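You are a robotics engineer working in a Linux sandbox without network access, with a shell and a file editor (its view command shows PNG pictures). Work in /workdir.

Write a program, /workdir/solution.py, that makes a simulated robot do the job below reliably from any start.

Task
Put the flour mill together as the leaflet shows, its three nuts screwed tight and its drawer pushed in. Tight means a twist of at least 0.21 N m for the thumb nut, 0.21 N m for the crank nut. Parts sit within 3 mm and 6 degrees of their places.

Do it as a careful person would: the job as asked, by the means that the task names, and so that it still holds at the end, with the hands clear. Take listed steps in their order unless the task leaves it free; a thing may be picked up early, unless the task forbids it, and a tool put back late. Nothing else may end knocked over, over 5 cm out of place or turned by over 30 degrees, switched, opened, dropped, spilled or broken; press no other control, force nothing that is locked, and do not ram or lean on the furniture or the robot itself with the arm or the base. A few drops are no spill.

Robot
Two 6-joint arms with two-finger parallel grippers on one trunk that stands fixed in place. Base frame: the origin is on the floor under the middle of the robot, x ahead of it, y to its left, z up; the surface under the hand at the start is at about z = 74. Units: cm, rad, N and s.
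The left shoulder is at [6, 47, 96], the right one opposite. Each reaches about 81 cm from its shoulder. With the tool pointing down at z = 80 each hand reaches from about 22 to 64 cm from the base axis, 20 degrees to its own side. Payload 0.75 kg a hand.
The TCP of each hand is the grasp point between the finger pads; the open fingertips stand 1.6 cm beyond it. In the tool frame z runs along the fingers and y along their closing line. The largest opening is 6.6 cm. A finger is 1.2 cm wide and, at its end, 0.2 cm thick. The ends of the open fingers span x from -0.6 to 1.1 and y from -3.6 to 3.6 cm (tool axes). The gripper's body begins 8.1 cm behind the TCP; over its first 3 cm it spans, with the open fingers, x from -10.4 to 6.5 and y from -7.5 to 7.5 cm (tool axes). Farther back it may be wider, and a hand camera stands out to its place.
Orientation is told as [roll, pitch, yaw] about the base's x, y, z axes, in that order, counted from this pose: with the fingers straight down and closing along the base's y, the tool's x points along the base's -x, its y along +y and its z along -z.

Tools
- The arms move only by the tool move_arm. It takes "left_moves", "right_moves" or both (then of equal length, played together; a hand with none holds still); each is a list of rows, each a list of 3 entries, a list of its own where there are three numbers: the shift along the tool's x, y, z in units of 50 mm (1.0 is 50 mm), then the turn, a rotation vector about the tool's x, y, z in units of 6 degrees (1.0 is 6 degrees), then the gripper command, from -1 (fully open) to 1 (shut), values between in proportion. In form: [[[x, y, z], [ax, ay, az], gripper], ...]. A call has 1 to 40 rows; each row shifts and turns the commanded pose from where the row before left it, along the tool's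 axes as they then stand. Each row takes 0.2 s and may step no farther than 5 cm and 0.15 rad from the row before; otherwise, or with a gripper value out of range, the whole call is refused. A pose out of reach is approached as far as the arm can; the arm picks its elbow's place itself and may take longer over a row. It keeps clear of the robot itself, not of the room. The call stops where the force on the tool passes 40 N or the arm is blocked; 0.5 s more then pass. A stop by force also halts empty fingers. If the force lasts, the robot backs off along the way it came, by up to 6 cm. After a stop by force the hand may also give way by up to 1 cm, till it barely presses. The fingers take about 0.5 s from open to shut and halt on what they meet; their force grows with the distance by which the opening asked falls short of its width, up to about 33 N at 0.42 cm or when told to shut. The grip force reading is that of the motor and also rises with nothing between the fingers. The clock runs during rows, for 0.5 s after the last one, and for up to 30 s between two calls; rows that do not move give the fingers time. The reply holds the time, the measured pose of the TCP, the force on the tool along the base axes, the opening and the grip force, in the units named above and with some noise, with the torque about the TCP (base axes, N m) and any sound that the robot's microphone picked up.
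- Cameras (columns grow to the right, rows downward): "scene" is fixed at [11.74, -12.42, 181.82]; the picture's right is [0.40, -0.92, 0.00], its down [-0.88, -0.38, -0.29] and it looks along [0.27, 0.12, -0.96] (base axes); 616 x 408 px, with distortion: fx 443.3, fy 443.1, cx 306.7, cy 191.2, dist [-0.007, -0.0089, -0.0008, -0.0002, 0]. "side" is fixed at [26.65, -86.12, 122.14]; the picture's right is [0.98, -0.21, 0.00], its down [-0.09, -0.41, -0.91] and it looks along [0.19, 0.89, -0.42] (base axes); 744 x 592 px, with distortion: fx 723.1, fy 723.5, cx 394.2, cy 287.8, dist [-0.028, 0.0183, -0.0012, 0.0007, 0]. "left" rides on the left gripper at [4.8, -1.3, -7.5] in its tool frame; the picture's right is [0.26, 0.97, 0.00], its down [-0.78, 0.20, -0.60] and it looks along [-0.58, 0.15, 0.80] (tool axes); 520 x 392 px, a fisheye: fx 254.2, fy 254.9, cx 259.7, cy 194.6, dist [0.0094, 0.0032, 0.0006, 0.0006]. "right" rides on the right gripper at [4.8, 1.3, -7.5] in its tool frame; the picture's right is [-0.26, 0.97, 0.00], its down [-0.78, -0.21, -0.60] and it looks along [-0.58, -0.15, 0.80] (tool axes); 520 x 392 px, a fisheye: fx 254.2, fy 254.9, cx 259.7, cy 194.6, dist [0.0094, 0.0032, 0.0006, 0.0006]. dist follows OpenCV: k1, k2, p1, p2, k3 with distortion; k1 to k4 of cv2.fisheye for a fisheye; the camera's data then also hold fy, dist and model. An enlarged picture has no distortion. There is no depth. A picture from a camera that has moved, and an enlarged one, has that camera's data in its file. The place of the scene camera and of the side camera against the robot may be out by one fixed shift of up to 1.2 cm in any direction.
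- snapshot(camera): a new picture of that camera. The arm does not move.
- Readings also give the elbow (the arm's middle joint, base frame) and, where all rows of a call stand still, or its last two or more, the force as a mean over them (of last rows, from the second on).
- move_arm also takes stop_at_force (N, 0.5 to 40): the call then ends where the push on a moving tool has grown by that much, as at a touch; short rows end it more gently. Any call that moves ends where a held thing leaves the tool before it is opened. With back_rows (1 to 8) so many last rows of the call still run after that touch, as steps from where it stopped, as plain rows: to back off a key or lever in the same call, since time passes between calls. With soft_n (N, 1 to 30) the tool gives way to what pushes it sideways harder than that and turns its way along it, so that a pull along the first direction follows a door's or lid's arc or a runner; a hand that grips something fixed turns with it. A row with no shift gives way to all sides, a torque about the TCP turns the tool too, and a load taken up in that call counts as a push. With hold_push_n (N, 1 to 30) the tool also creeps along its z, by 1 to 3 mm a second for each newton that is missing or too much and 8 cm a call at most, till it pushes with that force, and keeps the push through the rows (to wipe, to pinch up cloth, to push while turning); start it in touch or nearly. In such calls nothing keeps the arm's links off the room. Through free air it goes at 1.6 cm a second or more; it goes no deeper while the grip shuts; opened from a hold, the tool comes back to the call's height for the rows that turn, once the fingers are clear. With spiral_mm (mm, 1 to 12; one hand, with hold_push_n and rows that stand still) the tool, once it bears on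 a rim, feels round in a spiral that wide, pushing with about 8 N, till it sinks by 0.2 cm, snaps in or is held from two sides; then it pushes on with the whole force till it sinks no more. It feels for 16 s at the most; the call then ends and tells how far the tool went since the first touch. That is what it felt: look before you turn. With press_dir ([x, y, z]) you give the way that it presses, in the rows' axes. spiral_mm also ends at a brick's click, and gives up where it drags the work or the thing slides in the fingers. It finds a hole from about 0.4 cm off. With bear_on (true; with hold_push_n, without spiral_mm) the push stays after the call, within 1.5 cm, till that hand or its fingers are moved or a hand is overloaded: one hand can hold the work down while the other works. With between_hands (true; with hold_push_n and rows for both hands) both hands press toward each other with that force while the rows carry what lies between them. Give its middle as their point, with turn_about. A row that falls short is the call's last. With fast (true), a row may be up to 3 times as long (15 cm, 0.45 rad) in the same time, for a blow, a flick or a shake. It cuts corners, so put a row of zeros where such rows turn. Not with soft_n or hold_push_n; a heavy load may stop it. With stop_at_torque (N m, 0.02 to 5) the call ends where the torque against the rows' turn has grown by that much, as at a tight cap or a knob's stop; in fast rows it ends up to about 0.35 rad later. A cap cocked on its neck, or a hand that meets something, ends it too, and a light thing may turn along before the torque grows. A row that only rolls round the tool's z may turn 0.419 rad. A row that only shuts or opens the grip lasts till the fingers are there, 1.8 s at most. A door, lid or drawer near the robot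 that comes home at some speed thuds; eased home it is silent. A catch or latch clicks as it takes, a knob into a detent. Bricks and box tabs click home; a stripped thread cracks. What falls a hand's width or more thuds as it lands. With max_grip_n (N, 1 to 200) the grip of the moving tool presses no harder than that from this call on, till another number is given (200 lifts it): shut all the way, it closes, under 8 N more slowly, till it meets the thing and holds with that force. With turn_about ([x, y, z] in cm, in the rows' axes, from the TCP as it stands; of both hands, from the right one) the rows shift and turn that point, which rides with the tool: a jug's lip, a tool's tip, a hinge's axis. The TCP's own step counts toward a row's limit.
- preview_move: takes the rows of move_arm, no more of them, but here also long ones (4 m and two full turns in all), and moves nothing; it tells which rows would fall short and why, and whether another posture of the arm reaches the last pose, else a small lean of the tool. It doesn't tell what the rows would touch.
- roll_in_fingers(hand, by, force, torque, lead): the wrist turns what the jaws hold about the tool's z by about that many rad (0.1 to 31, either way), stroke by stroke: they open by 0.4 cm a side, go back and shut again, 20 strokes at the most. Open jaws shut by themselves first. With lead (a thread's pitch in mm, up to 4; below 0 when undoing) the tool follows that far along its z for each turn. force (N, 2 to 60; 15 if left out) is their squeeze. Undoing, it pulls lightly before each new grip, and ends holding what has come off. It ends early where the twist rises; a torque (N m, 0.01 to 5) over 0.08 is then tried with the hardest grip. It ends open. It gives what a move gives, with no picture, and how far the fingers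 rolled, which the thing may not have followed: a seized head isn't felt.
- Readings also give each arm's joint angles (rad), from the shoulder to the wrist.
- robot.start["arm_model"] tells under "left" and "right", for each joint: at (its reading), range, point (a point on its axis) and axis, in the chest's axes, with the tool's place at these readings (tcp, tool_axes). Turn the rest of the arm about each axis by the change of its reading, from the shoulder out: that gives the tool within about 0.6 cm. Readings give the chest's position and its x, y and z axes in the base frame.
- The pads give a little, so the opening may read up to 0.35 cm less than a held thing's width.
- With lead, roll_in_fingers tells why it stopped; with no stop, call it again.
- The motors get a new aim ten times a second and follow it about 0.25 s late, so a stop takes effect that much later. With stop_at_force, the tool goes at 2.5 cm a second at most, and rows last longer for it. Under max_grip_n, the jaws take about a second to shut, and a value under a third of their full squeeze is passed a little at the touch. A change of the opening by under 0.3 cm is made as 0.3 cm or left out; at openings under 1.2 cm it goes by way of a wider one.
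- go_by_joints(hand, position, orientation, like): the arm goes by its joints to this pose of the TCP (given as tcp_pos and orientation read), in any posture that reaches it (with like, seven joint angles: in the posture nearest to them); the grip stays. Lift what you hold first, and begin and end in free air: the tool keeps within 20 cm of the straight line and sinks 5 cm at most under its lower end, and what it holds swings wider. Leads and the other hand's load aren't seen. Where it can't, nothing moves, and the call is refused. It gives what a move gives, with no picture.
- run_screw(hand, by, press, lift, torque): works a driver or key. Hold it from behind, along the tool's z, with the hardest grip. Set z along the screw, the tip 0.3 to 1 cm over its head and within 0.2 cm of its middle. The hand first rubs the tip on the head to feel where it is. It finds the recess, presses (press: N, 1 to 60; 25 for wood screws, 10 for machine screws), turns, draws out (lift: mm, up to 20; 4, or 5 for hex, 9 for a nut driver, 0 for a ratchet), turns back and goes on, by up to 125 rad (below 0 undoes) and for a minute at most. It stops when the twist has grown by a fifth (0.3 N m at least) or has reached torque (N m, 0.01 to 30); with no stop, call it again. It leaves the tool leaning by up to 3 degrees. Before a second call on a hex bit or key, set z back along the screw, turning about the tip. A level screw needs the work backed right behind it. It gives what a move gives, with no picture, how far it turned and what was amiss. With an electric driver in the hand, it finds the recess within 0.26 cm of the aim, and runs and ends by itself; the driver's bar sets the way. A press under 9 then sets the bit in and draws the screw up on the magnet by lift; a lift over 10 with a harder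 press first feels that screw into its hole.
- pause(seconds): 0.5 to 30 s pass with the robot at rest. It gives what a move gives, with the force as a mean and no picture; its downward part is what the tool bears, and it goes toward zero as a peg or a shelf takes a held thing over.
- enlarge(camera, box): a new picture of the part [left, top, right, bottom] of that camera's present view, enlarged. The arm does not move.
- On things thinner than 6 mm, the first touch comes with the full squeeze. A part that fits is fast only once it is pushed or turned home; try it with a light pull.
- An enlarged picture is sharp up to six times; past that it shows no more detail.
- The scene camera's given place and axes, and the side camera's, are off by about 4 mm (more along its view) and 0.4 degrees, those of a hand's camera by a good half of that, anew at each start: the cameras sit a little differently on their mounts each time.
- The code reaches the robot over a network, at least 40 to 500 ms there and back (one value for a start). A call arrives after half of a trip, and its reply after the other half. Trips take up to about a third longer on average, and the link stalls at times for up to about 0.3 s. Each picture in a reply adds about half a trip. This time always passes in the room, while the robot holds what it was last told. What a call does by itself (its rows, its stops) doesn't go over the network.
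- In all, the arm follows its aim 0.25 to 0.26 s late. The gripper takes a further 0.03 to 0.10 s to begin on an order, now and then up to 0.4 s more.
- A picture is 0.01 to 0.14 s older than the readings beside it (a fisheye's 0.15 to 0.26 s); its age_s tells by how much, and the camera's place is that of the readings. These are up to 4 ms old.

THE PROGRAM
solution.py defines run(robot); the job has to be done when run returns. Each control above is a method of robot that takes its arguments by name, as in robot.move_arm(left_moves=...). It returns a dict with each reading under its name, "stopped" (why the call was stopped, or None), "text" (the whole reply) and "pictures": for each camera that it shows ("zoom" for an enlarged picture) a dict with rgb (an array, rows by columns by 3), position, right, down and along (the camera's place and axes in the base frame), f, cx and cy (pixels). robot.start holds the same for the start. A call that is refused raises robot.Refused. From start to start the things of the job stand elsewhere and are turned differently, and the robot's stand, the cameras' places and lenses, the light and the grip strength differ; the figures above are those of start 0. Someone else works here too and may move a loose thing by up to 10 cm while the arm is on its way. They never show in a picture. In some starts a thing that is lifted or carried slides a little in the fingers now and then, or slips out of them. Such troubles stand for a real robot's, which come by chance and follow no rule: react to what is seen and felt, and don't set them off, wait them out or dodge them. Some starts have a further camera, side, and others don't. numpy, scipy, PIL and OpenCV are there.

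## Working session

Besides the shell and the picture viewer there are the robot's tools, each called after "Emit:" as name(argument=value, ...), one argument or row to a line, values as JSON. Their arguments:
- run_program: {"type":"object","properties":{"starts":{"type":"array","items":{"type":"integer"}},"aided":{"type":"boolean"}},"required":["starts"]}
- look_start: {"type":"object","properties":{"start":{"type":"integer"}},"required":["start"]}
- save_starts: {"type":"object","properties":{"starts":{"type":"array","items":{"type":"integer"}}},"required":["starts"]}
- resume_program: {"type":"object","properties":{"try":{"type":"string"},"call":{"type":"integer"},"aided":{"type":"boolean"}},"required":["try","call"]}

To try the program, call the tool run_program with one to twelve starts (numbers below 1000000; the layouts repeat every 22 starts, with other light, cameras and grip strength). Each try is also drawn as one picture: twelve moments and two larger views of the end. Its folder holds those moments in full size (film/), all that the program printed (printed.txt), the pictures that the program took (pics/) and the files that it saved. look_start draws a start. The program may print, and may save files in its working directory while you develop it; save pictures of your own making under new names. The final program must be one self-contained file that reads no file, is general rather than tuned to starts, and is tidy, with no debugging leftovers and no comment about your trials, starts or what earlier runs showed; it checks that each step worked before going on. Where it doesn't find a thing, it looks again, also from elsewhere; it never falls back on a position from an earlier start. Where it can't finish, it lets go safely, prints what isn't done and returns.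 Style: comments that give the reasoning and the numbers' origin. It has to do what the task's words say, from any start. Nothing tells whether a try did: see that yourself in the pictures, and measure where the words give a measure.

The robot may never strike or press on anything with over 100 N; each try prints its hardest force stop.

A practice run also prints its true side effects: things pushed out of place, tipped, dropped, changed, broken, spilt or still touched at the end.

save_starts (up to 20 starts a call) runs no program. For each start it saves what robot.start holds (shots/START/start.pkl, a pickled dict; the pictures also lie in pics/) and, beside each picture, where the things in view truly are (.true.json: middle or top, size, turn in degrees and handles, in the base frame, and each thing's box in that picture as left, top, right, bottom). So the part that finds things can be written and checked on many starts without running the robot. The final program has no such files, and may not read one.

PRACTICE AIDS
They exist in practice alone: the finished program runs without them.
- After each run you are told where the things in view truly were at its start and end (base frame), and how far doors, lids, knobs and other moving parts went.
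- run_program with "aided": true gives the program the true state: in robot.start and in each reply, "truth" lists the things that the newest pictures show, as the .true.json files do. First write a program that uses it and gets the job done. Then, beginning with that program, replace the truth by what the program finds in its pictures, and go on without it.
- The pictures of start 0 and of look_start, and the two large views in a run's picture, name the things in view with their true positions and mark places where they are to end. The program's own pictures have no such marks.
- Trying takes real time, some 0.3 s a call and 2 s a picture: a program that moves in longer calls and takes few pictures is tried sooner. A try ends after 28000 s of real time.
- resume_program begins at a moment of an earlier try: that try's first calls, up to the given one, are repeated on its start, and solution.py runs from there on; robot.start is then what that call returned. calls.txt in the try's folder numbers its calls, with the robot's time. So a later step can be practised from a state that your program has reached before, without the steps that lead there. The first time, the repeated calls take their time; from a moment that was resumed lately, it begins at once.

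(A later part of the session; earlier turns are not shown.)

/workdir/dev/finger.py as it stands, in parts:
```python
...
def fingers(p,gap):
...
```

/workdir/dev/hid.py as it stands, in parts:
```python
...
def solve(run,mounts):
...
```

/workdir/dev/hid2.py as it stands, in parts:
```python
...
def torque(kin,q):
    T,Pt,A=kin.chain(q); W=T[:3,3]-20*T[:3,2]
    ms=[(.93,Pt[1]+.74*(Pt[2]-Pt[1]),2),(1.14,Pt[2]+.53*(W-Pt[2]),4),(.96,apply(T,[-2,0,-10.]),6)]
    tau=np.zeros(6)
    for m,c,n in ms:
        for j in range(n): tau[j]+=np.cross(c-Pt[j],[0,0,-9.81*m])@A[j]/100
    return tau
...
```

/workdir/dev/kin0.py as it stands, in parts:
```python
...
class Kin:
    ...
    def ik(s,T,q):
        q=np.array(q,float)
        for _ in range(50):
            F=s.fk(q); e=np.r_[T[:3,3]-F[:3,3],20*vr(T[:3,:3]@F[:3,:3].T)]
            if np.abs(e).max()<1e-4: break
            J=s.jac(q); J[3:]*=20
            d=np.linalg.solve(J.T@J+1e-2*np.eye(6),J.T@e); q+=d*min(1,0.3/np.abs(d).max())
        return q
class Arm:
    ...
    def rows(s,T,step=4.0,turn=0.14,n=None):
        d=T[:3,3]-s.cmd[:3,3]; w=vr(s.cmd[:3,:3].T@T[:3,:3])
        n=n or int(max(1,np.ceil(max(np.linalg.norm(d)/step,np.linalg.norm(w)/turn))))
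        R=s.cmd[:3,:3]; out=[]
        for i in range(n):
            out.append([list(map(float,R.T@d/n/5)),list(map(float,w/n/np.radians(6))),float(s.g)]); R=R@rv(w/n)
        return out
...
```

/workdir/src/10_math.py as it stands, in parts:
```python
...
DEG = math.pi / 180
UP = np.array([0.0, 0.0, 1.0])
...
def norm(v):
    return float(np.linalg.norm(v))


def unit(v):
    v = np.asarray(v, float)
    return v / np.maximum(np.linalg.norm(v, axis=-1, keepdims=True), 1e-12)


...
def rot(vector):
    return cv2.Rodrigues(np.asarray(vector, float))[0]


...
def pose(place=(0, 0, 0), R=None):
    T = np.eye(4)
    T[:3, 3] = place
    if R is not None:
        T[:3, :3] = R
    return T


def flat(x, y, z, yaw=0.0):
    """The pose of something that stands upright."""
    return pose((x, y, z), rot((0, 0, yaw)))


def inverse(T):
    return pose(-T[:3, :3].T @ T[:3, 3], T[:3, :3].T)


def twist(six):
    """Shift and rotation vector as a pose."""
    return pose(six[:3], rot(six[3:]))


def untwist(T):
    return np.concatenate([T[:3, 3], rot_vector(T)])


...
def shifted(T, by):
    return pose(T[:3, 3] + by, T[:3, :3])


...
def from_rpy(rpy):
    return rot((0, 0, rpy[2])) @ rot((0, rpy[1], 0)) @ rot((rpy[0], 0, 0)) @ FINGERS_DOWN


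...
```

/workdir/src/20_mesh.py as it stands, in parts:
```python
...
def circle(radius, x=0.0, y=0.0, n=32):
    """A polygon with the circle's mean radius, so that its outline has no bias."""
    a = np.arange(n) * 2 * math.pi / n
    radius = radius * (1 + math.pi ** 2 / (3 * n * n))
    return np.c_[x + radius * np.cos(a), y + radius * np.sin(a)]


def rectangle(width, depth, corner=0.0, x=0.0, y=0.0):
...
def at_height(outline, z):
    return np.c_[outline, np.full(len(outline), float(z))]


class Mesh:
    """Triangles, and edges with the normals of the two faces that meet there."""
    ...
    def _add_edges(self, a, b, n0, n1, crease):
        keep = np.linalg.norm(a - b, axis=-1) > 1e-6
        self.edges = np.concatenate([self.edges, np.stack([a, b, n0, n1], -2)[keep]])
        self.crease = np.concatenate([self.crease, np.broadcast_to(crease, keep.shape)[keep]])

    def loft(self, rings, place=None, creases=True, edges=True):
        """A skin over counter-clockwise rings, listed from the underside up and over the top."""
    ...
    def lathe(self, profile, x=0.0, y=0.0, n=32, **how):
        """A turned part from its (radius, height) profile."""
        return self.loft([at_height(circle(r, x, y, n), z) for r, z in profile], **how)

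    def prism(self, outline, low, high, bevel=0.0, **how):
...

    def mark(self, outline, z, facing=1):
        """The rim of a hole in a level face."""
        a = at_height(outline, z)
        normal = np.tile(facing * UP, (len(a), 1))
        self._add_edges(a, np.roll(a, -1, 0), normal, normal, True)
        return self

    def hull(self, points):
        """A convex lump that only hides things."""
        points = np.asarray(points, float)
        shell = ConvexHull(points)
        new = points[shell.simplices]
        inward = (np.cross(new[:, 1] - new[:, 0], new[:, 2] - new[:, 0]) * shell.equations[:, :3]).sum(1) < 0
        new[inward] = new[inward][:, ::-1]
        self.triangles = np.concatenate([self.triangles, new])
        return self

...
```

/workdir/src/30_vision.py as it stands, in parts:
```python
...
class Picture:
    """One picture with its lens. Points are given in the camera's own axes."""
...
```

```bash
cd /workdir && cat runs/006_start0/solution.py dev/an1.py; python dev/an1.py | cut -c1-190 | sed -n 1,75p
```

```text
import sys; sys.path.insert(0,'/workdir/dev')
from kin0 import *
def run(robot):
    log=[]; R=Arm(robot,'right',log)
    T=tool([42,-8,100],az=10,tilt=30)
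    R.joints(T); print(R.T, R.q, R.kin.ik(T,R.q))
    for ax in range(3):
        for sgn,n in ((1,10),(-1,16),(1,6)):
            for i in range(n):
                d=np.zeros(3); d[ax]=0.1*sgn
                R.by(d,tag=f'ax{ax}',still=2)
    for ax in range(3):
        for sgn,n in ((1,6),(-1,10),(1,4)):
            for i in range(n):
                d=np.zeros(3); d[ax]=0.01*sgn
                R.go(R.cmd@pose(rv(d)),tag=f'rot{ax}',still=2)
    rng=np.random.default_rng(0)
    for i in range(40):
        T=tool([rng.uniform(32,48),rng.uniform(-40,-8),rng.uniform(99,108)],az=rng.uniform(-30,60),tilt=rng.uniform(0,30),roll=rng.uniform(-30,30))
        q=R.kin.ik(T,R.q)
        if q[2]<0.35: continue
        R.go(T,tag='rand',still=3)
    pickle.dump(log,open('log.pkl','wb'))
    for b in ([-100,-100,100,100],[200,0,260,60],[200,0,230,30],[100,100,400,150]):
        try:
            r=robot.enlarge(camera='right',box=b); p=r['pictures']['zoom']; print(b,r['text'],p['f'],p['cx'],p['cy'],p['rgb'].shape)
        except robot.Refused as e: print(b,'refused',e)
import sys; sys.path.insert(0,'/workdir/dev')
from kin0 import *
log=pickle.load(open('runs/006_start0/log.pkl','rb')); K=Kin(pickle.load(open('shots/0/start.pkl','rb')),'right')
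for l in log:
    qc=K.ik(l['cmd'],l['q']); qm=K.ik(l['T'],l['q']); J=K.jac(qm); J[:3]/=100
    tau=J.T@np.r_[l['F'],l['M']]
    print('%-5s'%l['tag'],np.round((l['T'][:3,3]-l['cmd'][:3,3])*10,1),'dq',np.round((qc-qm)*1000,1),'q',np.round(qm*1000-np.round(log[0]['q']*1000),1) if l['tag']!='rand' else np.round(qm,2),'tau',np.round(tau,2))
j     [ -0.7   0.6 -18.9] dq [  0.  -34.1  -0.8  -6.6  -3.7  -1.2] q [ 0.6 -0.2 -0.3 -1.2 -0.2  2.3] tau [ 0.73  0.12 -2.78 -0.14 -2.07  0.05]
ax0   [ -1.5   0.5 -18.9] dq [ -1.  -31.7  -4.5  -6.6  -2.1  -0.8] q [-0.1 -0.5  0.3 -0.4 -1.5 -0.5] tau [ 0.73  0.49 -2.   -0.   -1.61  0.05]
ax0   [ -1.9  -0.1 -18.8] dq [ -1.9 -28.9  -9.2  -3.3  -0.3  -3.8] q [-1.1 -1.3  1.9 -2.8 -3.   0.2] tau [ 0.55  0.66 -0.84  0.1  -0.86  0.02]
ax0   [ -2.1  -0.4 -18.6] dq [ -1.9 -27.5 -10.7  -3.2  -0.3  -3.9] q [-2.9 -0.7  0.3 -2.1 -2.8 -2.1] tau [ 0.39  0.84 -0.48  0.08 -0.64  0.01]
ax0   [ -2.6  -0.7 -18.2] dq [ -2.4 -25.3 -12.6  -2.8  -0.7  -1. ] q [-4.1 -0.8 -0.9 -1.6 -2.1 -7.4] tau [ 0.1   1.44  1.19  0.24  0.25 -0.01]
ax0   [ -2.7  -1.8 -17.7] dq [ -1.5 -22.1 -15.9  -2.4  -1.1  -2.1] q [-6.8 -2.  -0.8 -1.1 -1.4 -8.6] tau [0.04 1.24 1.02 0.13 0.3  0.  ]
ax0   [ -3.   -2.  -17.3] dq [ -2.3 -19.9 -18.6  -0.2   0.3  -4.2] q [-7.7 -2.2 -1.2 -2.5 -2.4 -8.9] tau [-0.06  1.25  1.2   0.14  0.41 -0.01]
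ax0   [ -2.6  -2.1 -15.6] dq [ -0.5 -17.  -17.7  -3.4   1.2   0.3] q [-11.3  -3.1  -5.3   1.6  -3.  -15.8] tau [-0.22  1.38  1.64  0.16  0.66  0.  ]
ax0   [ -3.2  -2.  -14.9] dq [ -2.2 -14.8 -19.4  -1.2   1.3  -3.8] q [-11.4  -3.2  -6.8   0.3  -2.7 -13.9] tau [-0.05  1.19  1.78  0.23  0.84 -0.04]
ax0   [ -2.8  -1.8 -13.2] dq [ -1.7 -13.3 -16.6  -1.9   0.3  -1.5] q [-13.7  -2.6 -12.9   1.8  -1.4 -18.6] tau [-0.28  1.11  2.07  0.18  1.12 -0.03]
ax0   [ -1.9  -1.4 -10.9] dq [ -0.  -11.4 -12.5  -4.2   1.    2.2] q [-17.1  -2.4 -20.2   5.   -1.7 -24.6] tau [-0.47  0.98  2.19  0.14  1.2  -0.02]
ax0   [ -0.9  -1.4 -10.8] dq [  1.1 -12.9 -10.5  -2.6   1.8   1.6] q [-16.5  -3.  -18.9   2.5  -2.9 -21.7] tau [-0.09  0.22  0.5   0.01  0.27 -0.03]
ax0   [  0.1  -1.4 -10.8] dq [  2.6 -15.5  -6.6  -2.8   0.3   1.7] q [-16.2  -2.5 -19.7   1.8  -1.7 -19.4] tau [ 0.08 -0.29 -0.64 -0.07 -0.34 -0.01]
ax0   [  1.   -1.5 -11. ] dq [  4.4 -17.8  -3.3  -4.2  -0.8   3.4] q [-16.2  -2.2 -19.7   2.4  -0.9 -18.8] tau [ 0.31 -0.46 -1.75 -0.18 -1.09 -0.  ]
ax0   [  0.1  -0.9 -12.2] dq [  2.7 -18.9  -5.   -5.2   0.3   2.4] q [-12.8  -3.2 -14.9   2.5  -2.4 -15.5] tau [ 0.34 -0.49 -1.93 -0.15 -1.21 -0.01]
ax0   [  0.8  -0.8 -12.3] dq [  3.9 -20.7  -2.6  -5.7   0.2   3.8] q [-12.2  -3.4 -14.1   2.2  -2.6 -14.6] tau [ 0.33 -0.08 -1.56 -0.09 -1.17  0.02]
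ax0   [  0.6  -0.8 -13.9] dq [  3.9 -22.3  -4.9  -6.4   2.2   3.7] q [-10.4  -3.8  -8.7   2.   -4.9 -12.1] tau [ 0.48 -0.22 -1.91 -0.05 -1.36  0.01]
ax0   [  1.2  -0.9 -14.1] dq [  5.  -25.1  -0.6  -7.5  -1.6   5.8] q [ -9.7  -3.1  -9.8   2.2  -1.5 -11.8] tau [ 0.6  -0.4  -2.16 -0.06 -1.43  0.03]
ax0   [  0.   -0.8 -15.6] dq [  2.8 -25.5  -4.6  -6.7  -0.8   2.9] q [-5.8 -4.8 -2.7  0.5 -2.5 -6.5] tau [ 0.41  0.11 -2.01 -0.14 -1.54  0.01]
ax0   [  0.8  -0.9 -15.8] dq [  4.4 -26.9  -3.   -7.2  -0.3   4.6] q [-5.6 -5.3 -1.2  0.2 -3.3 -5.9] tau [ 0.51 -0.03 -2.24 -0.12 -1.63  0.03]
ax0   [  0.2  -0.2 -16.8] dq [  2.1 -29.7  -1.8  -5.8  -1.9   1.3] q [-1.5 -4.5  0.7 -2.1 -2.  -0.3] tau [ 0.71 -0.09 -2.51 -0.13 -1.83 -0.01]
ax0   [  1.   -0.3 -16.8] dq [  3.7 -31.    0.2  -6.5  -1.9   3.3] q [-1.3 -5.2  1.8 -2.3 -2.2  0.2] tau [ 0.55  0.21 -2.32 -0.1  -1.8   0.03]
ax0   [  0.9  -0.9 -18.1] dq [  4.2 -31.8  -2.5  -6.4  -1.3   2.5] q [-0.  -6.5  7.6 -3.2 -3.1  3.3] tau [ 0.62  0.24 -2.56 -0.08 -1.97  0.06]
ax0   [  0.2  -0.3 -18.6] dq [  2.3 -32.4  -3.3  -5.6  -0.8  -0.1] q [ 3.8 -7.8 11.3 -4.9 -3.8  8.3] tau [ 0.69  0.12 -2.7  -0.11 -2.02  0.04]
ax0   [  1.   -0.3 -18.2] dq [  3.7 -33.7   0.1  -6.5  -2.1   2.3] q [ 4.1 -8.5 11.  -4.8 -2.8  8.2] tau [ 0.39  0.28 -2.42 -0.16 -1.91  0.04]
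ax0   [  0.8  -0.8 -17.7] dq [  4.  -31.6  -1.6  -6.8  -2.3   2.8] q [  5.6 -12.6  15.7  -5.4  -2.8  10. ] tau [ 0.52  0.18 -2.55 -0.15 -1.95  0.02]
ax0   [  0.4  -0.7 -18.3] dq [  3.5 -31.   -4.6  -6.7   0.5   3.2] q [  8.  -15.1  21.7  -6.3  -5.8  12. ] tau [ 0.7   0.48 -2.37 -0.08 -1.89  0.03]
ax0   [ -0.6  -0.8 -18.1] dq [  1.8 -28.6  -7.6  -6.    0.3   1.2] q [  7.9 -15.5  21.7  -6.1  -5.4  11.7] tau [ 0.42  0.56 -1.45 -0.03 -1.35 -0.  ]
ax0   [ -1.7  -0.7 -17.9] dq [ -0.6 -27.1  -9.3  -4.6  -1.3  -3.4] q [  8.5 -15.1  20.3  -6.7  -3.6  13.9] tau [ 0.05  0.76 -0.57  0.02 -0.67  0.04]
ax0   [ -2.5  -0.7 -17.5] dq [ -1.8 -24.8 -11.5  -4.8  -1.1  -2.5] q [  7.8 -15.5  19.6  -5.6  -3.6  10.6] tau [ 0.32  1.06  0.17  0.13 -0.29 -0.  ]
ax0   [ -3.1  -0.8 -17.1] dq [ -2.8 -21.5 -15.7  -3.3   1.8  -3.7] q [  7.1 -16.7  20.8  -6.3  -6.2   9.4] tau [-0.17  1.51  1.55  0.18  0.5  -0.04]
ax0   [ -2.5  -1.9 -16.8] dq [ -1.2 -20.6 -16.2  -2.2  -0.   -3.4] q [  3.6 -15.7  18.1  -6.5  -4.1   6.8] tau [-0.1   1.02  0.84  0.1   0.27 -0.02]
ax0   [ -2.3  -2.3 -15.3] dq [ -0.5 -16.7 -18.   -1.4   1.8  -2.6] q [  1.1 -17.5  16.9  -6.4  -5.6   3.6] tau [-0.16  1.21  1.63  0.17  0.75 -0.02]
ax1   [ -1.4  -1.9 -12.8] dq [  0.8 -14.5 -14.2  -2.4   2.3  -0.7] q [  1.1 -16.9   8.7  -5.6  -4.3   2.3] tau [-0.26  1.31  2.03  0.16  0.88 -0.08]
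ax1   [ -1.2  -2.7 -12.3] dq [  2.2 -12.3 -15.9  -3.    2.4  -0.7] q [  1.  -16.3   6.   -5.   -2.5   3. ] tau [-0.6   0.94  1.97  0.14  1.05  0.01]
ax1   [ -0.8  -3.2 -11.3] dq [  3.3  -8.9 -18.7  -2.2   5.8  -0. ] q [  1.1 -16.8   4.4  -5.9  -3.9   2.8] tau [-0.46  0.66  2.11  0.18  1.22 -0.04]
ax1   [-0.5 -3.5 -9.8] dq [  4.2  -6.1 -18.5  -2.4   5.8   0.9] q [  1.5 -16.6  -0.3  -5.8  -2.    2.4] tau [-0.61  0.64  2.03  0.09  1.2  -0.03]
ax1   [-1.4 -3.4 -9. ] dq [  2.7  -3.6 -19.7  -2.9   4.8   2.1] q [  4.2 -16.3  -3.6  -5.4   0.9   1.8] tau [-0.67  0.69  2.52  0.14  1.52 -0.03]
ax1   [-0.6 -3.1 -7.9] dq [  3.6  -4.1 -15.8  -2.8   4.1   2.2] q [  4.6 -12.9 -11.9  -5.5   3.6   2.2] tau [-0.95  0.58  2.53  0.06  1.63 -0.03]
ax1   [-0.4 -2.5 -8.2] dq [  3.2  -6.4 -13.3  -2.8   3.7   1.9] q [  6.2  -7.7 -19.   -5.6   6.    3. ] tau [-0.66  0.43  2.47  0.16  1.58 -0.04]
ax1   [-0.7 -3.  -8.3] dq [  3.2  -4.3 -16.8  -2.5   5.    1.3] q [  7.3  -6.8 -20.1  -6.    6.6   4.1] tau [-0.73  0.71  2.5   0.16  1.52 -0.03]
ax1   [-0.5 -3.  -7.8] dq [  3.6  -4.4 -14.9  -3.    3.6   2.5] q [  8.2  -3.8 -26.4  -5.5  10.1   3.5] tau [-0.65  0.41  2.23  0.14  1.47 -0.02]
ax1   [-0.4 -3.2 -8.5] dq [  4.1  -5.9 -14.3  -3.8   2.1   3.9] q [  8.9   0.6 -31.7  -4.8  13.5   2.6] tau [-0.65  0.71  2.58  0.18  1.58 -0.05]
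ax1   [-0.4 -2.1 -8.4] dq [  2.8  -7.3 -12.4  -3.    4.    2.6] q [  9.   -0.9 -29.   -5.5   9.6   3.4] tau [-0.29  0.5   1.73  0.14  1.03 -0.07]
ax1   [-0.4 -1.1 -8.4] dq [  1.6 -10.2  -7.9  -2.9   2.    2. ] q [  9.   -0.9 -29.   -5.5   9.6   3.4] tau [-0.37  0.05  0.88 -0.04  0.64 -0.06]
ax1   [-0.4 -0.1 -8.6] dq [  0.4 -14.8  -0.8  -3.9  -3.1   3.3] q [  8.9   0.7 -31.5  -4.5  12.8   1.7] tau [ 0.23 -0.71 -1.22 -0.16 -0.57  0.  ]
ax1   [-0.9  0.7 -9.5] dq [ -1.4 -16.7  -1.   -2.8  -2.    0.4] q [  9.6  -0.3 -26.8  -5.5   9.7   4. ] tau [ 0.48 -0.82 -1.67 -0.21 -0.81 -0.03]
ax1   [ -0.9   1.2 -10.7] dq [ -2.  -20.3   1.4  -3.1  -3.4   0.5] q [  8.9   0.5 -24.6  -5.2   9.1   3.4] tau [ 0.59 -0.71 -1.81 -0.15 -1.01 -0.  ]
ax1   [ -0.9   1.  -12.3] dq [ -1.5 -22.   -0.9  -3.5  -1.7  -0.2] q [  7.2  -0.8 -17.9  -4.7   5.5   3.6] tau [ 0.41 -0.52 -1.95 -0.21 -1.16 -0.02]
ax1   [ -0.4   1.  -13.3] dq [ -0.7 -25.4   1.6  -4.   -3.3   0.4] q [  5.1  -0.3 -16.   -4.2   5.2   2.4] tau [ 0.51 -0.38 -2.08 -0.18 -1.31  0.02]
ax1   [ -1.3   1.1 -15.7] dq [ -2.6 -28.1  -1.5  -2.7  -3.   -2. ] q [ 5.8 -0.5 -8.4 -5.3  2.9  4.2] tau [ 0.78 -0.29 -2.33 -0.12 -1.55 -0.  ]
ax1   [ -0.9   0.7 -16.9] dq [ -1.2 -29.8  -2.3  -3.7  -2.1  -1.1] q [ 3.1 -1.6 -3.2 -4.3  0.1  2.8] tau [ 0.66 -0.01 -2.38 -0.21 -1.7  -0.02]
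ax1   [ -0.6   0.7 -18. ] dq [ -1.  -32.5  -1.6  -2.8  -2.4  -2.1] q [ 1.7 -1.8  0.5 -5.1 -1.4  3.1] tau [ 0.78  0.1  -2.57 -0.15 -1.88  0.  ]
ax1   [ -1.4   0.7 -18.6] dq [ -1.9 -32.1  -3.7  -3.9  -2.4  -2.8] q [ 1.3 -5.   7.  -3.9 -3.4  3.3] tau [ 0.95  0.34 -2.48 -0.15 -1.91 -0.04]
ax1   [ -0.9   0.4 -19. ] dq [ -0.7 -32.5  -4.5  -4.   -0.8  -2.1] q [-1.2 -7.4 12.1 -3.7 -6.8  2. ] tau [ 0.81  0.32 -2.53 -0.13 -1.93  0.01]
ax1   [ -1.2   1.4 -18.3] dq [ -2.7 -33.   -2.   -2.6  -1.4  -3.9] q [-0.4 -9.7 14.  -5.  -8.1  3.2] tau [ 0.84  0.33 -2.41 -0.15 -1.92 -0.03]
ax1   [ -0.7   1.  -18.3] dq [ -1.7 -33.4  -1.5  -2.2  -1.9  -3.1] q [ -2.8 -12.2  17.8  -5.3  -9.5   1.7] tau [ 0.72  0.2  -2.57 -0.17 -1.95  0.03]
ax1   [ -1.5   0.5 -18.7] dq [ -2.  -31.5  -5.4  -3.5  -1.5  -3.3] q [ -3.8 -16.9  26.   -3.9 -11.8   1.3] tau [ 0.83  0.2  -2.56 -0.16 -1.89 -0.03]
ax1   [ -1.2   0.3 -18.3] dq [ -1.2 -31.2  -4.4  -3.9  -2.3  -2. ] q [ -5.8 -20.   29.3  -3.4 -12.9  -0.7] tau [ 1.02  0.35 -2.42 -0.12 -1.85 -0.04]
ax1   [ -1.2  -0.8 -18.1] dq [  0.2 -28.   -8.7  -4.2  -0.8  -1. ] q [ -6.  -20.4  29.3  -3.2 -12.6  -1. ] tau [ 0.52  0.55 -1.43 -0.04 -1.21  0.03]
ax1   [ -1.2  -1.8 -17.9] dq [  1.  -24.3 -14.3  -2.2   2.5  -2.1] q [ -5.4 -21.3  30.6  -5.3 -14.    0.7] tau [ 0.26  0.9  -0.39  0.02 -0.61 -0.01]
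ax1   [ -1.3  -2.6 -17.4] dq [  2.7 -20.9 -17.5  -5.1   4.    1. ] q [ -5.9 -21.9  29.5  -2.5 -13.6  -1.7] tau [-0.05  1.55  1.36  0.23  0.28  0.01]
ax1   [ -0.9  -3.2 -16.3] dq [  3.7 -18.5 -18.1  -4.1   3.9   0.1] q [ -5.6 -21.5  25.7  -3.6 -11.6  -0.3] tau [-0.28  1.27  1.71  0.22  0.66  0.02]
ax1   [ -1.   -2.6 -14.4] dq [  2.9 -15.2 -17.9  -3.8   6.1   0.4] q [ -3.6 -21.9  21.2  -4.  -11.9   0.1] tau [-0.54  1.23  2.02  0.21  0.87  0.01]
ax1   [ -0.6  -2.9 -12.7] dq [  3.5 -13.2 -15.8  -3.2   3.8   0.2] q [ -2.9 -21.   14.7  -4.7  -7.7   0.8] tau [-0.22  0.98  2.06  0.24  0.98 -0.03]
ax2   [ -0.6  -3.  -12.6] dq [  3.1 -13.5 -15.   -2.1   2.    0.4] q [ -2.5 -21.3  11.4  -5.1  -3.1  -0.8] tau [-0.35  0.91  1.98  0.21  0.98 -0.01]
ax2   [ -0.6  -3.1 -13.4] dq [  3.3 -13.7 -17.5  -1.6   4.4  -0.7] q [ -2.7 -21.7  11.4  -4.9  -2.7  -1.1] tau [-0.26  1.16  1.87  0.2   0.81 -0.01]
ax2   [ -1.2  -3.1 -14.1] dq [  2.2 -12.8 -21.2  -0.6   6.6  -3.1] q [ -1.6 -23.1  12.5  -5.2  -2.   -0.1] tau [-0.37  1.16  1.84  0.17  0.78 -0.01]
ax2   [ -0.9  -2.7 -14. ] dq [  1.9 -14.8 -17.7  -0.2   4.4  -4.7] q [ -1.3 -21.6   6.5  -4.9   3.    0.1] tau [-0.32  1.09  1.89  0.2   0.86  0.01]
ax2   [ -1.1  -2.7 -14.7] dq [  1.3 -15.3 -19.4   1.2   5.3  -5. ] q [ -0.6 -21.7   5.6  -5.7   5.   -1. ] tau [-0.18  1.09  1.78  0.18  0.79 -0.01]
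ax2   [ -0.8  -2.8 -14.9] dq [  2.6 -16.1 -18.2  -1.5   4.6  -3.2] q [ -2.  -21.4   1.7  -2.3   8.5  -4.3] tau [-0.13  1.35  1.94  0.21  0.76 -0.03]
ax2   [ -0.8  -2.9 -15.5] dq [  2.4 -16.6 -19.5  -0.3   5.3  -2.8] q [ -1.8 -21.4   0.5  -2.8  10.6  -6. ] tau [-0.41  1.37  1.9   0.14  0.75 -0.02]
ax2   [ -1.3  -2.8 -15.6] dq [  1.9 -16.5 -19.2  -2.    3.6  -2.3] q [ -1.3 -21.9  -2.4  -0.4  15.1  -8. ] tau [-0.37  1.47  1.84  0.13  0.67 -0.02]
ax2   [ -0.6  -2.2 -14.6] dq [  2.5 -17.2 -15.4  -2.5   3.8  -0.5] q [ -1.9 -21.7  -8.8   0.7  17.8 -11.1] tau [-0.27  1.2   1.75  0.15  0.71 -0.03]
ax2   [ -0.6  -2.3 -14.9] dq [  2.  -18.  -15.2  -0.8   2.6  -1.9] q [ -1.4 -21.4 -11.6  -0.4  21.9 -11.1] tau [-0.03  1.13  1.76  0.24  0.71 -0.02]
```

```bash
cd /workdir && python - <<'E'
import sys; sys.path.insert(0,'/workdir/dev')
from hid2 import *
for k in (0,7,19,33):
    st=pickle.load(open(f'shots/{k}/start.pkl','rb'))
    for side in ('left','right'):
        m=st['arm_model'][side]; p=np.array(m['point']); 
        pic=Picture(st['pictures'][side]); T=pose(st[side+'_tcp_pos'],from_rpy(st[side+'_orientation']))
        M=inverse(T)@pic.told
        print(k,side,p[1],st['chest position'],norm(p[3]-p[1]),norm(p[5]-p[3]),norm(np.array(m['tcp'])-p[5]),untwist(M))
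print({k:v for k,v in st['pictures']['left'].items() if k!='rgb'})
for r in sorted(glob.glob('runs/012_*')):
    o=pickle.load(open(r+'/out.pkl','rb'))
    for side in ('right','left'):
        kin=Kin(o['start'],side); S=[s for s in o['shots'] if s['side']==side]; rows=[]
        for a,b in zip(S,S[1:]):
            if b['tag']!='rand': continue
            q=kin.ik(b['T'],b['q']); rows.append((kin.ik(b['cmd'],q)-q,torque(kin,q),np.sign(q-a['q']),abs(q-a['q'])))
        d,t,s,mv=map(np.array,zip(*rows))
        for j in range(6):
            ok=mv[:,j]>0.06; A=np.c_[t[:,j],s[:,j],s[:,j]*abs(t[:,j])][ok]; x=np.linalg.solve(A.T@A+1e-4*np.eye(3),A.T@d[ok,j])*1000
            print(r[-6:],side,j,x,'res %.1f'%np.std(d[ok,j]*1000-A@x),'tau %.2f..%.2f'%(t[:,j].min(),t[:,j].max()))
E
stat -c '%y %n' runs/012_start*/solution.py runs/012_start*/out.pkl runs/012_start*/film.png runs/012_start*/pics/000_scene.png
```

```text
0 left [ 6. 47.  0.] [0.01, -0.01, 96.0] 30.58633354947925 30.00195160318742 19.9818517660401 [ 4.786 -1.227 -7.601 -0.544 -0.418  1.266]
0 right [  6. -47.   0.] [0.01, -0.01, 96.0] 30.58062458485765 30.005741117326195 19.973064361784846 [ 4.63   1.358 -7.468 -0.447 -0.583  1.76 ]
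7 left [ 6. 47.  0.] [-0.0, -0.01, 96.01] 30.582403437270916 29.995628014762417 19.972027939095216 [ 4.804 -1.242 -7.56  -0.542 -0.419  1.264]
7 right [  6. -47.   0.] [-0.0, -0.01, 96.01] 30.5835920061722 30.00277653818059 19.973407320735237 [ 4.682  1.229 -7.489 -0.446 -0.582  1.76 ]
19 left [ 6. 47.  0.] [0.01, 0.02, 95.99] 30.587549754761334 29.993242572286178 19.971965351462032 [ 4.796 -1.276 -7.587 -0.544 -0.42   1.264]
19 right [  6. -47.   0.] [0.01, 0.02, 95.99] 30.585038826197362 30.00006833325551 19.97224824600375 [ 4.792  1.165 -7.453 -0.446 -0.583  1.76 ]
33 left [ 6. 47.  0.] [-0.0, 0.01, 96.01] 30.58335168028514 30.005987735783673 19.972228218203394 [ 4.774 -1.213 -7.582 -0.544 -0.418  1.265]
33 right [  6. -47.   0.] [-0.0, 0.01, 96.01] 30.58796168429665 29.99791659432368 19.972388440043918 [ 4.637  1.274 -7.456 -0.449 -0.58   1.759]
{'position': array([ 28.53,  10.64, 108.9 ]), 'right': array([-0.252,  0.968,  0.015]), 'down': array([0.782, 0.195, 0.592]), 'along': array([ 0.569,  0.161, -0.806]), 'f': 254.2, 'cx': 259.7, 'cy': 194.6, 'fy': 254.9, 'dist': array([0.009, 0.003, 0.001, 0.001]), 'model': 'fisheye', 'age_s': 0.192}
start0 right 0 [0.    0.689 0.   ] res 1.2 tau 0.00..0.00
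start0 right 1 [-2.023  4.318  1.009] res 1.6 tau 5.17..12.35
start0 right 2 [ -1.586 -10.802   3.503] res 3.0 tau 4.64..5.21
start0 right 3 [-13.317   3.303  -3.256] res 2.8 tau -0.62..0.80
start0 right 4 [-1.815  4.684 -2.787] res 3.6 tau 0.02..0.77
start0 right 5 [-50.866   2.113  51.817] res 3.8 tau -0.08..0.05
start0 left 0 [0.    1.398 0.   ] res 2.0 tau 0.00..0.00
start0 left 1 [-2.051  4.623  0.948] res 1.3 tau 5.50..11.84
start0 left 2 [-1.525  8.503 -0.428] res 2.6 tau 4.21..5.28
start0 left 3 [-4.647  3.106  1.291] res 4.8 tau -0.67..0.64
start0 left 4 [-9.104  2.994 -5.705] res 2.9 tau -0.33..0.73
start0 left 5 [-54.926   2.739  47.986] res 5.7 tau -0.04..0.06
start3 right 0 [0.  1.2 0. ] res 1.5 tau 0.00..0.00
start3 right 1 [-1.965  6.832  0.744] res 1.3 tau 6.82..12.96
start3 right 2 [-1.755 27.31  -4.001] res 2.2 tau 4.23..5.35
start3 right 3 [-8.441  2.868  1.365] res 5.0 tau -0.58..0.73
start3 right 4 [-1.921  5.249 -6.606] res 3.0 tau -0.48..0.69
start3 right 5 [-26.519   2.312  71.774] res 5.0 tau -0.07..0.05
start3 left 0 [0.    1.217 0.   ] res 1.7 tau 0.00..0.00
start3 left 1 [-2.134  1.824  1.297] res 2.1 tau 4.21..11.54
start3 left 2 [-1.492 -8.276  3.12 ] res 3.5 tau 4.37..5.14
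start3 left 3 [-9.74   3.373 -2.94 ] res 3.6 tau -0.51..0.69
start3 left 4 [-1.351 -1.407 11.199] res 3.5 tau -0.40..0.68
start3 left 5 [-36.901   2.59   42.363] res 3.6 tau -0.04..0.06
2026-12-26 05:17:02.007211507 +0000 runs/012_start0/solution.py
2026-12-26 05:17:01.799738010 +0000 runs/012_start3/solution.py
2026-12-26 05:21:55.493138287 +0000 runs/012_start0/out.pkl
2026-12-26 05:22:17.121139077 +0000 runs/012_start3/out.pkl
1970-01-01 00:00:00.000000000 +0000 runs/012_start0/film.png
1970-01-01 00:00:00.000000000 +0000 runs/012_start3/film.png
1970-01-01 00:00:00.000000000 +0000 runs/012_start0/pics/000_scene.png
1970-01-01 00:00:00.000000000 +0000 runs/012_start3/pics/000_scene.png
```

```bash
cd /workdir && cat >> src/10_math.py <<'E'


def adjoint(T):
    """Takes a twist in a child's axes to its parent's, T being the child's pose there."""
    (x, y, z), R = T[:3, 3], T[:3, :3]
    A = np.zeros((6, 6))
    A[:3, :3] = A[3:, 3:] = R
    A[:3, 3:] = np.array([[0, -z, y], [z, 0, -x], [-y, x, 0]]) @ R
    return A


def spun(T, angle):
    """The pose turned about its own z."""
    return T @ flat(0, 0, 0, angle)


def raised(T, by):
    return shifted(T, by * UP)


def sigmas(shift, turn):
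    """Six standard deviations; each half is given as one number or three, the turns in degrees."""
    return np.concatenate([np.broadcast_to(shift, 3), np.broadcast_to(turn, 3) * DEG])


class Trouble(Exception):
    """A step cannot go on as it was planned."""
E
cat > src/40_shapes.py <<'E'
# ---------------------------------------------------------------------------
# Shapes. The sizes (cm) were measured in enlarged pictures of the kit and of
# the hand. A part's origin is on its axis, at its foot.
# ---------------------------------------------------------------------------

STUD_X, STUD_TOP, PLATE_TOP = 5.6, 19.0, 6.8
CRANK_ARM = 9.55


def base_mesh():
    """The studs stand on the x axis; the drawer's opening faces -y."""
    mesh = Mesh().prism(rectangle(17, 12.4, 0.4), 0, 1.2, bevel=0.12, creases=False)
    mesh.prism(rectangle(15, 11.2, 0.4), 5.8, PLATE_TOP)
    mesh.prism(rectangle(6.1, 0.8, y=4.8), 1.2, 5.8, edges=False)
    for side in (-1, 1):
        mesh.prism(rectangle(3.96, 10.4, x=side * 5.02), 1.2, 5.8)
        mesh.lathe([(0.3, PLATE_TOP), (0.3, STUD_TOP - 0.2), (0.17, STUD_TOP), (0, STUD_TOP)],
                   side * STUD_X, n=20, creases=False)
        mesh.mark(rectangle(1.75, 0.6, y=side * 1.78), PLATE_TOP)
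    return mesh.mark(circle(0.83), PLATE_TOP)


def bushing_mesh():
    return Mesh().lathe([(0.525, 0), (0.72, 0), (0.8, 0.08), (0.8, 1.15), (1.3, 1.15), (1.3, 1.9),
                         (0.525, 1.9), (0.525, 0)])


def spindle_mesh():
    mesh = Mesh().lathe([(0, 0), (0.4, 0), (0.5, 0.1), (0.5, 1.8), (1.0, 1.8), (1.0, 2.3), (0, 2.3)], n=24)
    mesh.prism(rectangle(1.1, 1.1), 2.3, 4.76)
    mesh.lathe([(0.5, 4.76), (0.5, 12.57), (0, 12.57)], n=24)
    mesh.prism(rectangle(0.65, 0.65), 12.57, 14.37)
    return mesh.lathe([(0.29, 14.37), (0.29, 15.3), (0.17, 15.5), (0, 15.5)], n=20, creases=False)


def burr_mesh():
    mesh = Mesh().lathe([(0.7, 0), (2.05, 0), (2.05, 0.5), (1.46, 2.0), (1.2, 2.0)], creases=False)
    mesh.lathe([(1.2, 2.0), (1.2, 3.2), (0.7, 3.2)])
    return mesh.mark(rectangle(1.17, 1.17), 3.2)


def housing_mesh():
    middle, end = 2.72, 1.15
    a = math.acos((middle - end) / STUD_X)
    arcs = [(STUD_X, end, np.linspace(-a, a, 9)), (0, middle, np.linspace(a, math.pi - a, 5))]
    half = np.concatenate([np.c_[x + r * np.cos(t), r * np.sin(t)] for x, r, t in arcs])
    flange = np.concatenate([half, -half])
    bore = 2.25 * unit(flange)
    mesh = Mesh().loft([at_height(*level) for level in ((bore, 0), (flange, 0), (flange, 0.76), (bore, 0.76))])
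    mesh.lathe([(2.9, 0.76), (2.9, 4.6), (2.28, 4.6), (2.28, 0)], n=40)
    for side in (-1, 1):
        mesh.mark(circle(0.37, side * STUD_X, n=20), 0.76)
    return mesh


def hopper_mesh():
    return Mesh().lathe([(1.85, 0), (2.2, 0), (2.2, 0.68), (2.68, 0.68), (2.68, 2.3), (4.4, 4.7), (4.4, 5.3),
                         (4.15, 5.3), (4.15, 4.8), (1.85, 1.7), (1.85, 0)], n=48)


def spacer_mesh():
    return Mesh().lathe([(0.35, 0), (0.8, 0), (0.8, 8.8), (0.35, 8.8), (0.35, 0)], n=24)


def bridge_mesh():
    mesh = Mesh().prism(rectangle(13.8, 3, 0.5), 0, 1)
    for x, r in ((-STUD_X, 0.355), (0, 0.83), (STUD_X, 0.355)):
        mesh.mark(circle(r, x, n=24), 1)
    return mesh


def crank_mesh():
    """The hub is at the origin, the knob on the x axis."""
    mesh = Mesh().lathe([(0, 0), (1.08, 0), (1.08, 1.8), (0, 1.8)]).mark(rectangle(0.72, 0.72), 1.8)
    mesh.prism(rectangle(CRANK_ARM - 1.2, 1.3, x=CRANK_ARM / 2 + 0.1), 1.15, 1.69)
    mesh.lathe([(0, 0), (0.875, 0), (0.875, 1.8), (0, 1.8)], CRANK_ARM, n=24)
    return mesh.lathe([(0.65, 1.8), (0.93, 3.04), (1.3, 4.03), (1.3, 5.14), (1.09, 5.41), (0.65, 5.8), (0, 5.8)],
                      CRANK_ARM, n=24, creases=False)


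def thumb_nut_mesh():
    return Mesh().lathe([(0.33, 0), (0.77, 0), (0.77, 0.5), (1.4, 0.5), (1.4, 1.42), (1.32, 1.5),
                         (0.41, 1.5), (0.33, 1.42), (0.33, 0)])


def crank_nut_mesh():
    a = np.arange(48) * 2 * math.pi / 48
    star = (1.5 - 0.058 * (1 - np.cos(8 * a)))[:, None] * np.c_[np.cos(a), np.sin(a)]
    mesh = Mesh().lathe([(0, 0), (0.885, 0), (0.885, 1.38)])
    return mesh.loft([at_height(star * k, z) for k, z in
                      ((0, 1.38), (1, 1.38), (1, 2.4), (0.92, 2.52), (0.35, 2.7), (0, 2.7))], creases=False)


def drawer_mesh():
    """The knob points along -y; the origin is under the middle of the whole length."""
    outer, inner = rectangle(5.8, 9.09, y=1.505), rectangle(4.86, 8.62, y=1.27)
    mesh = Mesh().loft([at_height(*level) for level in
                        ((0 * outer, 0), (outer, 0), (outer, 4.19), (inner, 4.19), (inner, 0.49), (0 * inner, 0.49))])
    mesh.prism(rectangle(6.8, 0.77, y=-3.425), 0, 4.4)
    return mesh.lathe([(0.48, 0), (0.48, 0.9), (1.0, 1.17), (1.0, 2.22), (0, 2.22)], n=24,
                      place=pose((0, -3.81, 2.4), rot((math.pi / 2, 0, 0))))


def board_mesh():
    return Mesh().prism(rectangle(25, 22, 0.4), 0, 2.0, bevel=0.1, creases=False)


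# A finger's cross sections: z, least x, greatest x, and its back's distance from half the gap.
FINGER = [(-8.1, -1.86, 1.98, 2.58), (-6.0, -1.82, 1.95, 2.56), (-5.75, -2.35, 2.42, 2.56),
          (-5.3, -2.58, 2.69, 2.65), (-4.8, -2.42, 2.76, 2.56), (-4.0, -2.13, 2.01, 2.42),
          (-3.0, -1.77, 1.75, 2.19), (-2.0, -1.415, 1.554, 1.748), (1.554, -0.133, 0.847, 0.185)]
TIP, PAD_X, WIDEST = 1.554, 0.33, 6.6


def finger_mesh(gap):
    """Both fingers. Their inner faces fall back by 1 in 10 from the tips and have a three-cornered window."""
    mesh = Mesh()
    for side in (1, -1):
        def face(z):
            return side * (gap / 2 - 0.01 + 0.1 * (TIP - max(z, -6.0)))
        rings = []
        for z, a, b, back in FINGER:
            low, high = sorted((face(z), side * (gap / 2 + back)))
            rings.append(at_height(np.array([(b, high), (a, high), (a, low), (b, low)]), z))
        mesh.loft([0 * rings[0] + rings[0].mean(0)] + rings + [0 * rings[-1] + rings[-1].mean(0)], creases=False)
        mesh.lines([(0.236, face(-0.19), -0.19)] * 2, [(-0.408, face(-2), -2), (0.579, face(-2), -2)], (0, -side, 0))
    return mesh


def block(xs, ys, zs):
    return [(x, y, z) for x in xs for y in ys for z in zs]


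def palm_mesh(camera_y):
    """The rail, the motor, the camera on its stick and the bracket opposite it."""
    return (Mesh().hull(block((-2.6, 2.9), (-7.5, 7.5), (-11, -8.1)))
            .hull(block((-3, 2.5), (-2.6, 2.6), (-20, -11)))
            .hull(block((4.4, 6.6), (camera_y - 1.2, camera_y + 1.2), (-9.3, -6.7)))
            .hull(block((2.9, 4.4), (camera_y - 0.5, camera_y + 0.5), (-9.3, -8.1)))
            .hull(block((-10.6, -6), (-2.4, 2.4), (-14, -8.9)) + block((-3,), (-1.5, 1.5), (-13, -11))))
E
python - <<'E'
s=open('/workdir/src/20_mesh.py').read()
a=s.index('    def mark(self'); b=s.index('    def hull(self')
s=s[:a]+'''    def lines(self, starts, ends, normal):
        """Edges that lie in a face with this normal."""
        normal = np.tile(np.asarray(normal, float), (len(starts), 1))
        self._add_edges(np.asarray(starts, float), np.asarray(ends, float), normal, normal, True)
        return self

    def mark(self, outline, z):
        """The rim of a hole in a face that looks up."""
        rim = at_height(outline, z)
        return self.lines(rim, np.roll(rim, -1, 0), UP)

'''+s[b:]
open('/workdir/src/20_mesh.py','w').write(s)
E
cat > src/45_belief.py <<'E'
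# ---------------------------------------------------------------------------
# Belief: one Kalman filter over the poses of parts and cameras and over the
# arms' hidden errors. Whatever a picture shows thus also improves the rest.
# ---------------------------------------------------------------------------

class Belief:
    def __init__(self):
        self.cov = np.zeros((0, 0))
        self.owners = []

    def add(self, owner, spread):
        index = np.arange(len(self.cov), len(self.cov) + len(spread))
        self.cov = np.pad(self.cov, (0, len(spread)))
        self.cov[index, index] = np.square(spread)
        self.owners.append((owner, index))
        return index

    def forget(self, index, spread):
        self.cov[index] = self.cov[:, index] = 0
        self.cov[index, index] = np.square(spread)

    def update(self, slopes, surprise, noise):
        shared = self.cov @ slopes.T
        gain = np.linalg.solve(slopes @ shared + noise, shared.T).T
        self.cov = self.cov - gain @ shared.T
        self.cov = (self.cov + self.cov.T) / 2
        change = gain @ surprise
        for owner, index in self.owners:
            owner.nudge(change[index])


class Frame:
    """An uncertain pose that rides on its parent, or stands in the room."""

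    def __init__(self, belief, parent, local, spread):
        self.belief, self.parent, self.local = belief, parent, local
        self.index = belief.add(self, spread)

    @property
    def pose(self):
        return self.parent.pose @ self.local if self.parent else self.local

    def slopes(self):
        """The twist of this frame for each of the belief's errors."""
        if self.parent:
            J = adjoint(inverse(self.local)) @ self.parent.slopes()
        else:
            J = np.zeros((6, len(self.belief.cov)))
        J[:, self.index] += np.eye(6)
        return J

    def seen_from(self, other):
        """This frame's pose in the other's axes, and its slopes."""
        T = inverse(other.pose) @ self.pose
        return T, self.slopes() - adjoint(inverse(T)) @ other.slopes()

    def nudge(self, change):
        self.local = self.local @ twist(change)

    def loosen(self, spread, about=None):
        """Allow for an unseen move; its spread may be given in the axes of another pose."""
        A = np.eye(6) if about is None else adjoint(inverse(self.pose) @ about)
        self.belief.cov[np.ix_(self.index, self.index)] += A @ np.diag(np.square(spread)) @ A.T

    def reset(self, parent, local, spread):
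        self.parent, self.local = parent, local
        self.belief.forget(self.index, spread)

    def hang_on(self, parent):
        """From now on ride on this parent, or stand in the room."""
        self.local, J = self.seen_from(parent) if parent else (self.pose, self.slopes())
        self.parent = parent
        A = np.eye(len(self.belief.cov))
        A[self.index] = J
        self.belief.cov = A @ self.belief.cov @ A.T

    def settle(self, local, spread):
        """Take in that the frame is known to have this pose in its parent's axes."""
        J = np.zeros((6, len(self.belief.cov)))
        J[:, self.index] = np.eye(6)
        self.belief.update(J, untwist(inverse(self.local) @ local), np.diag(np.square(spread)))
E
```

```text
(no output)
```

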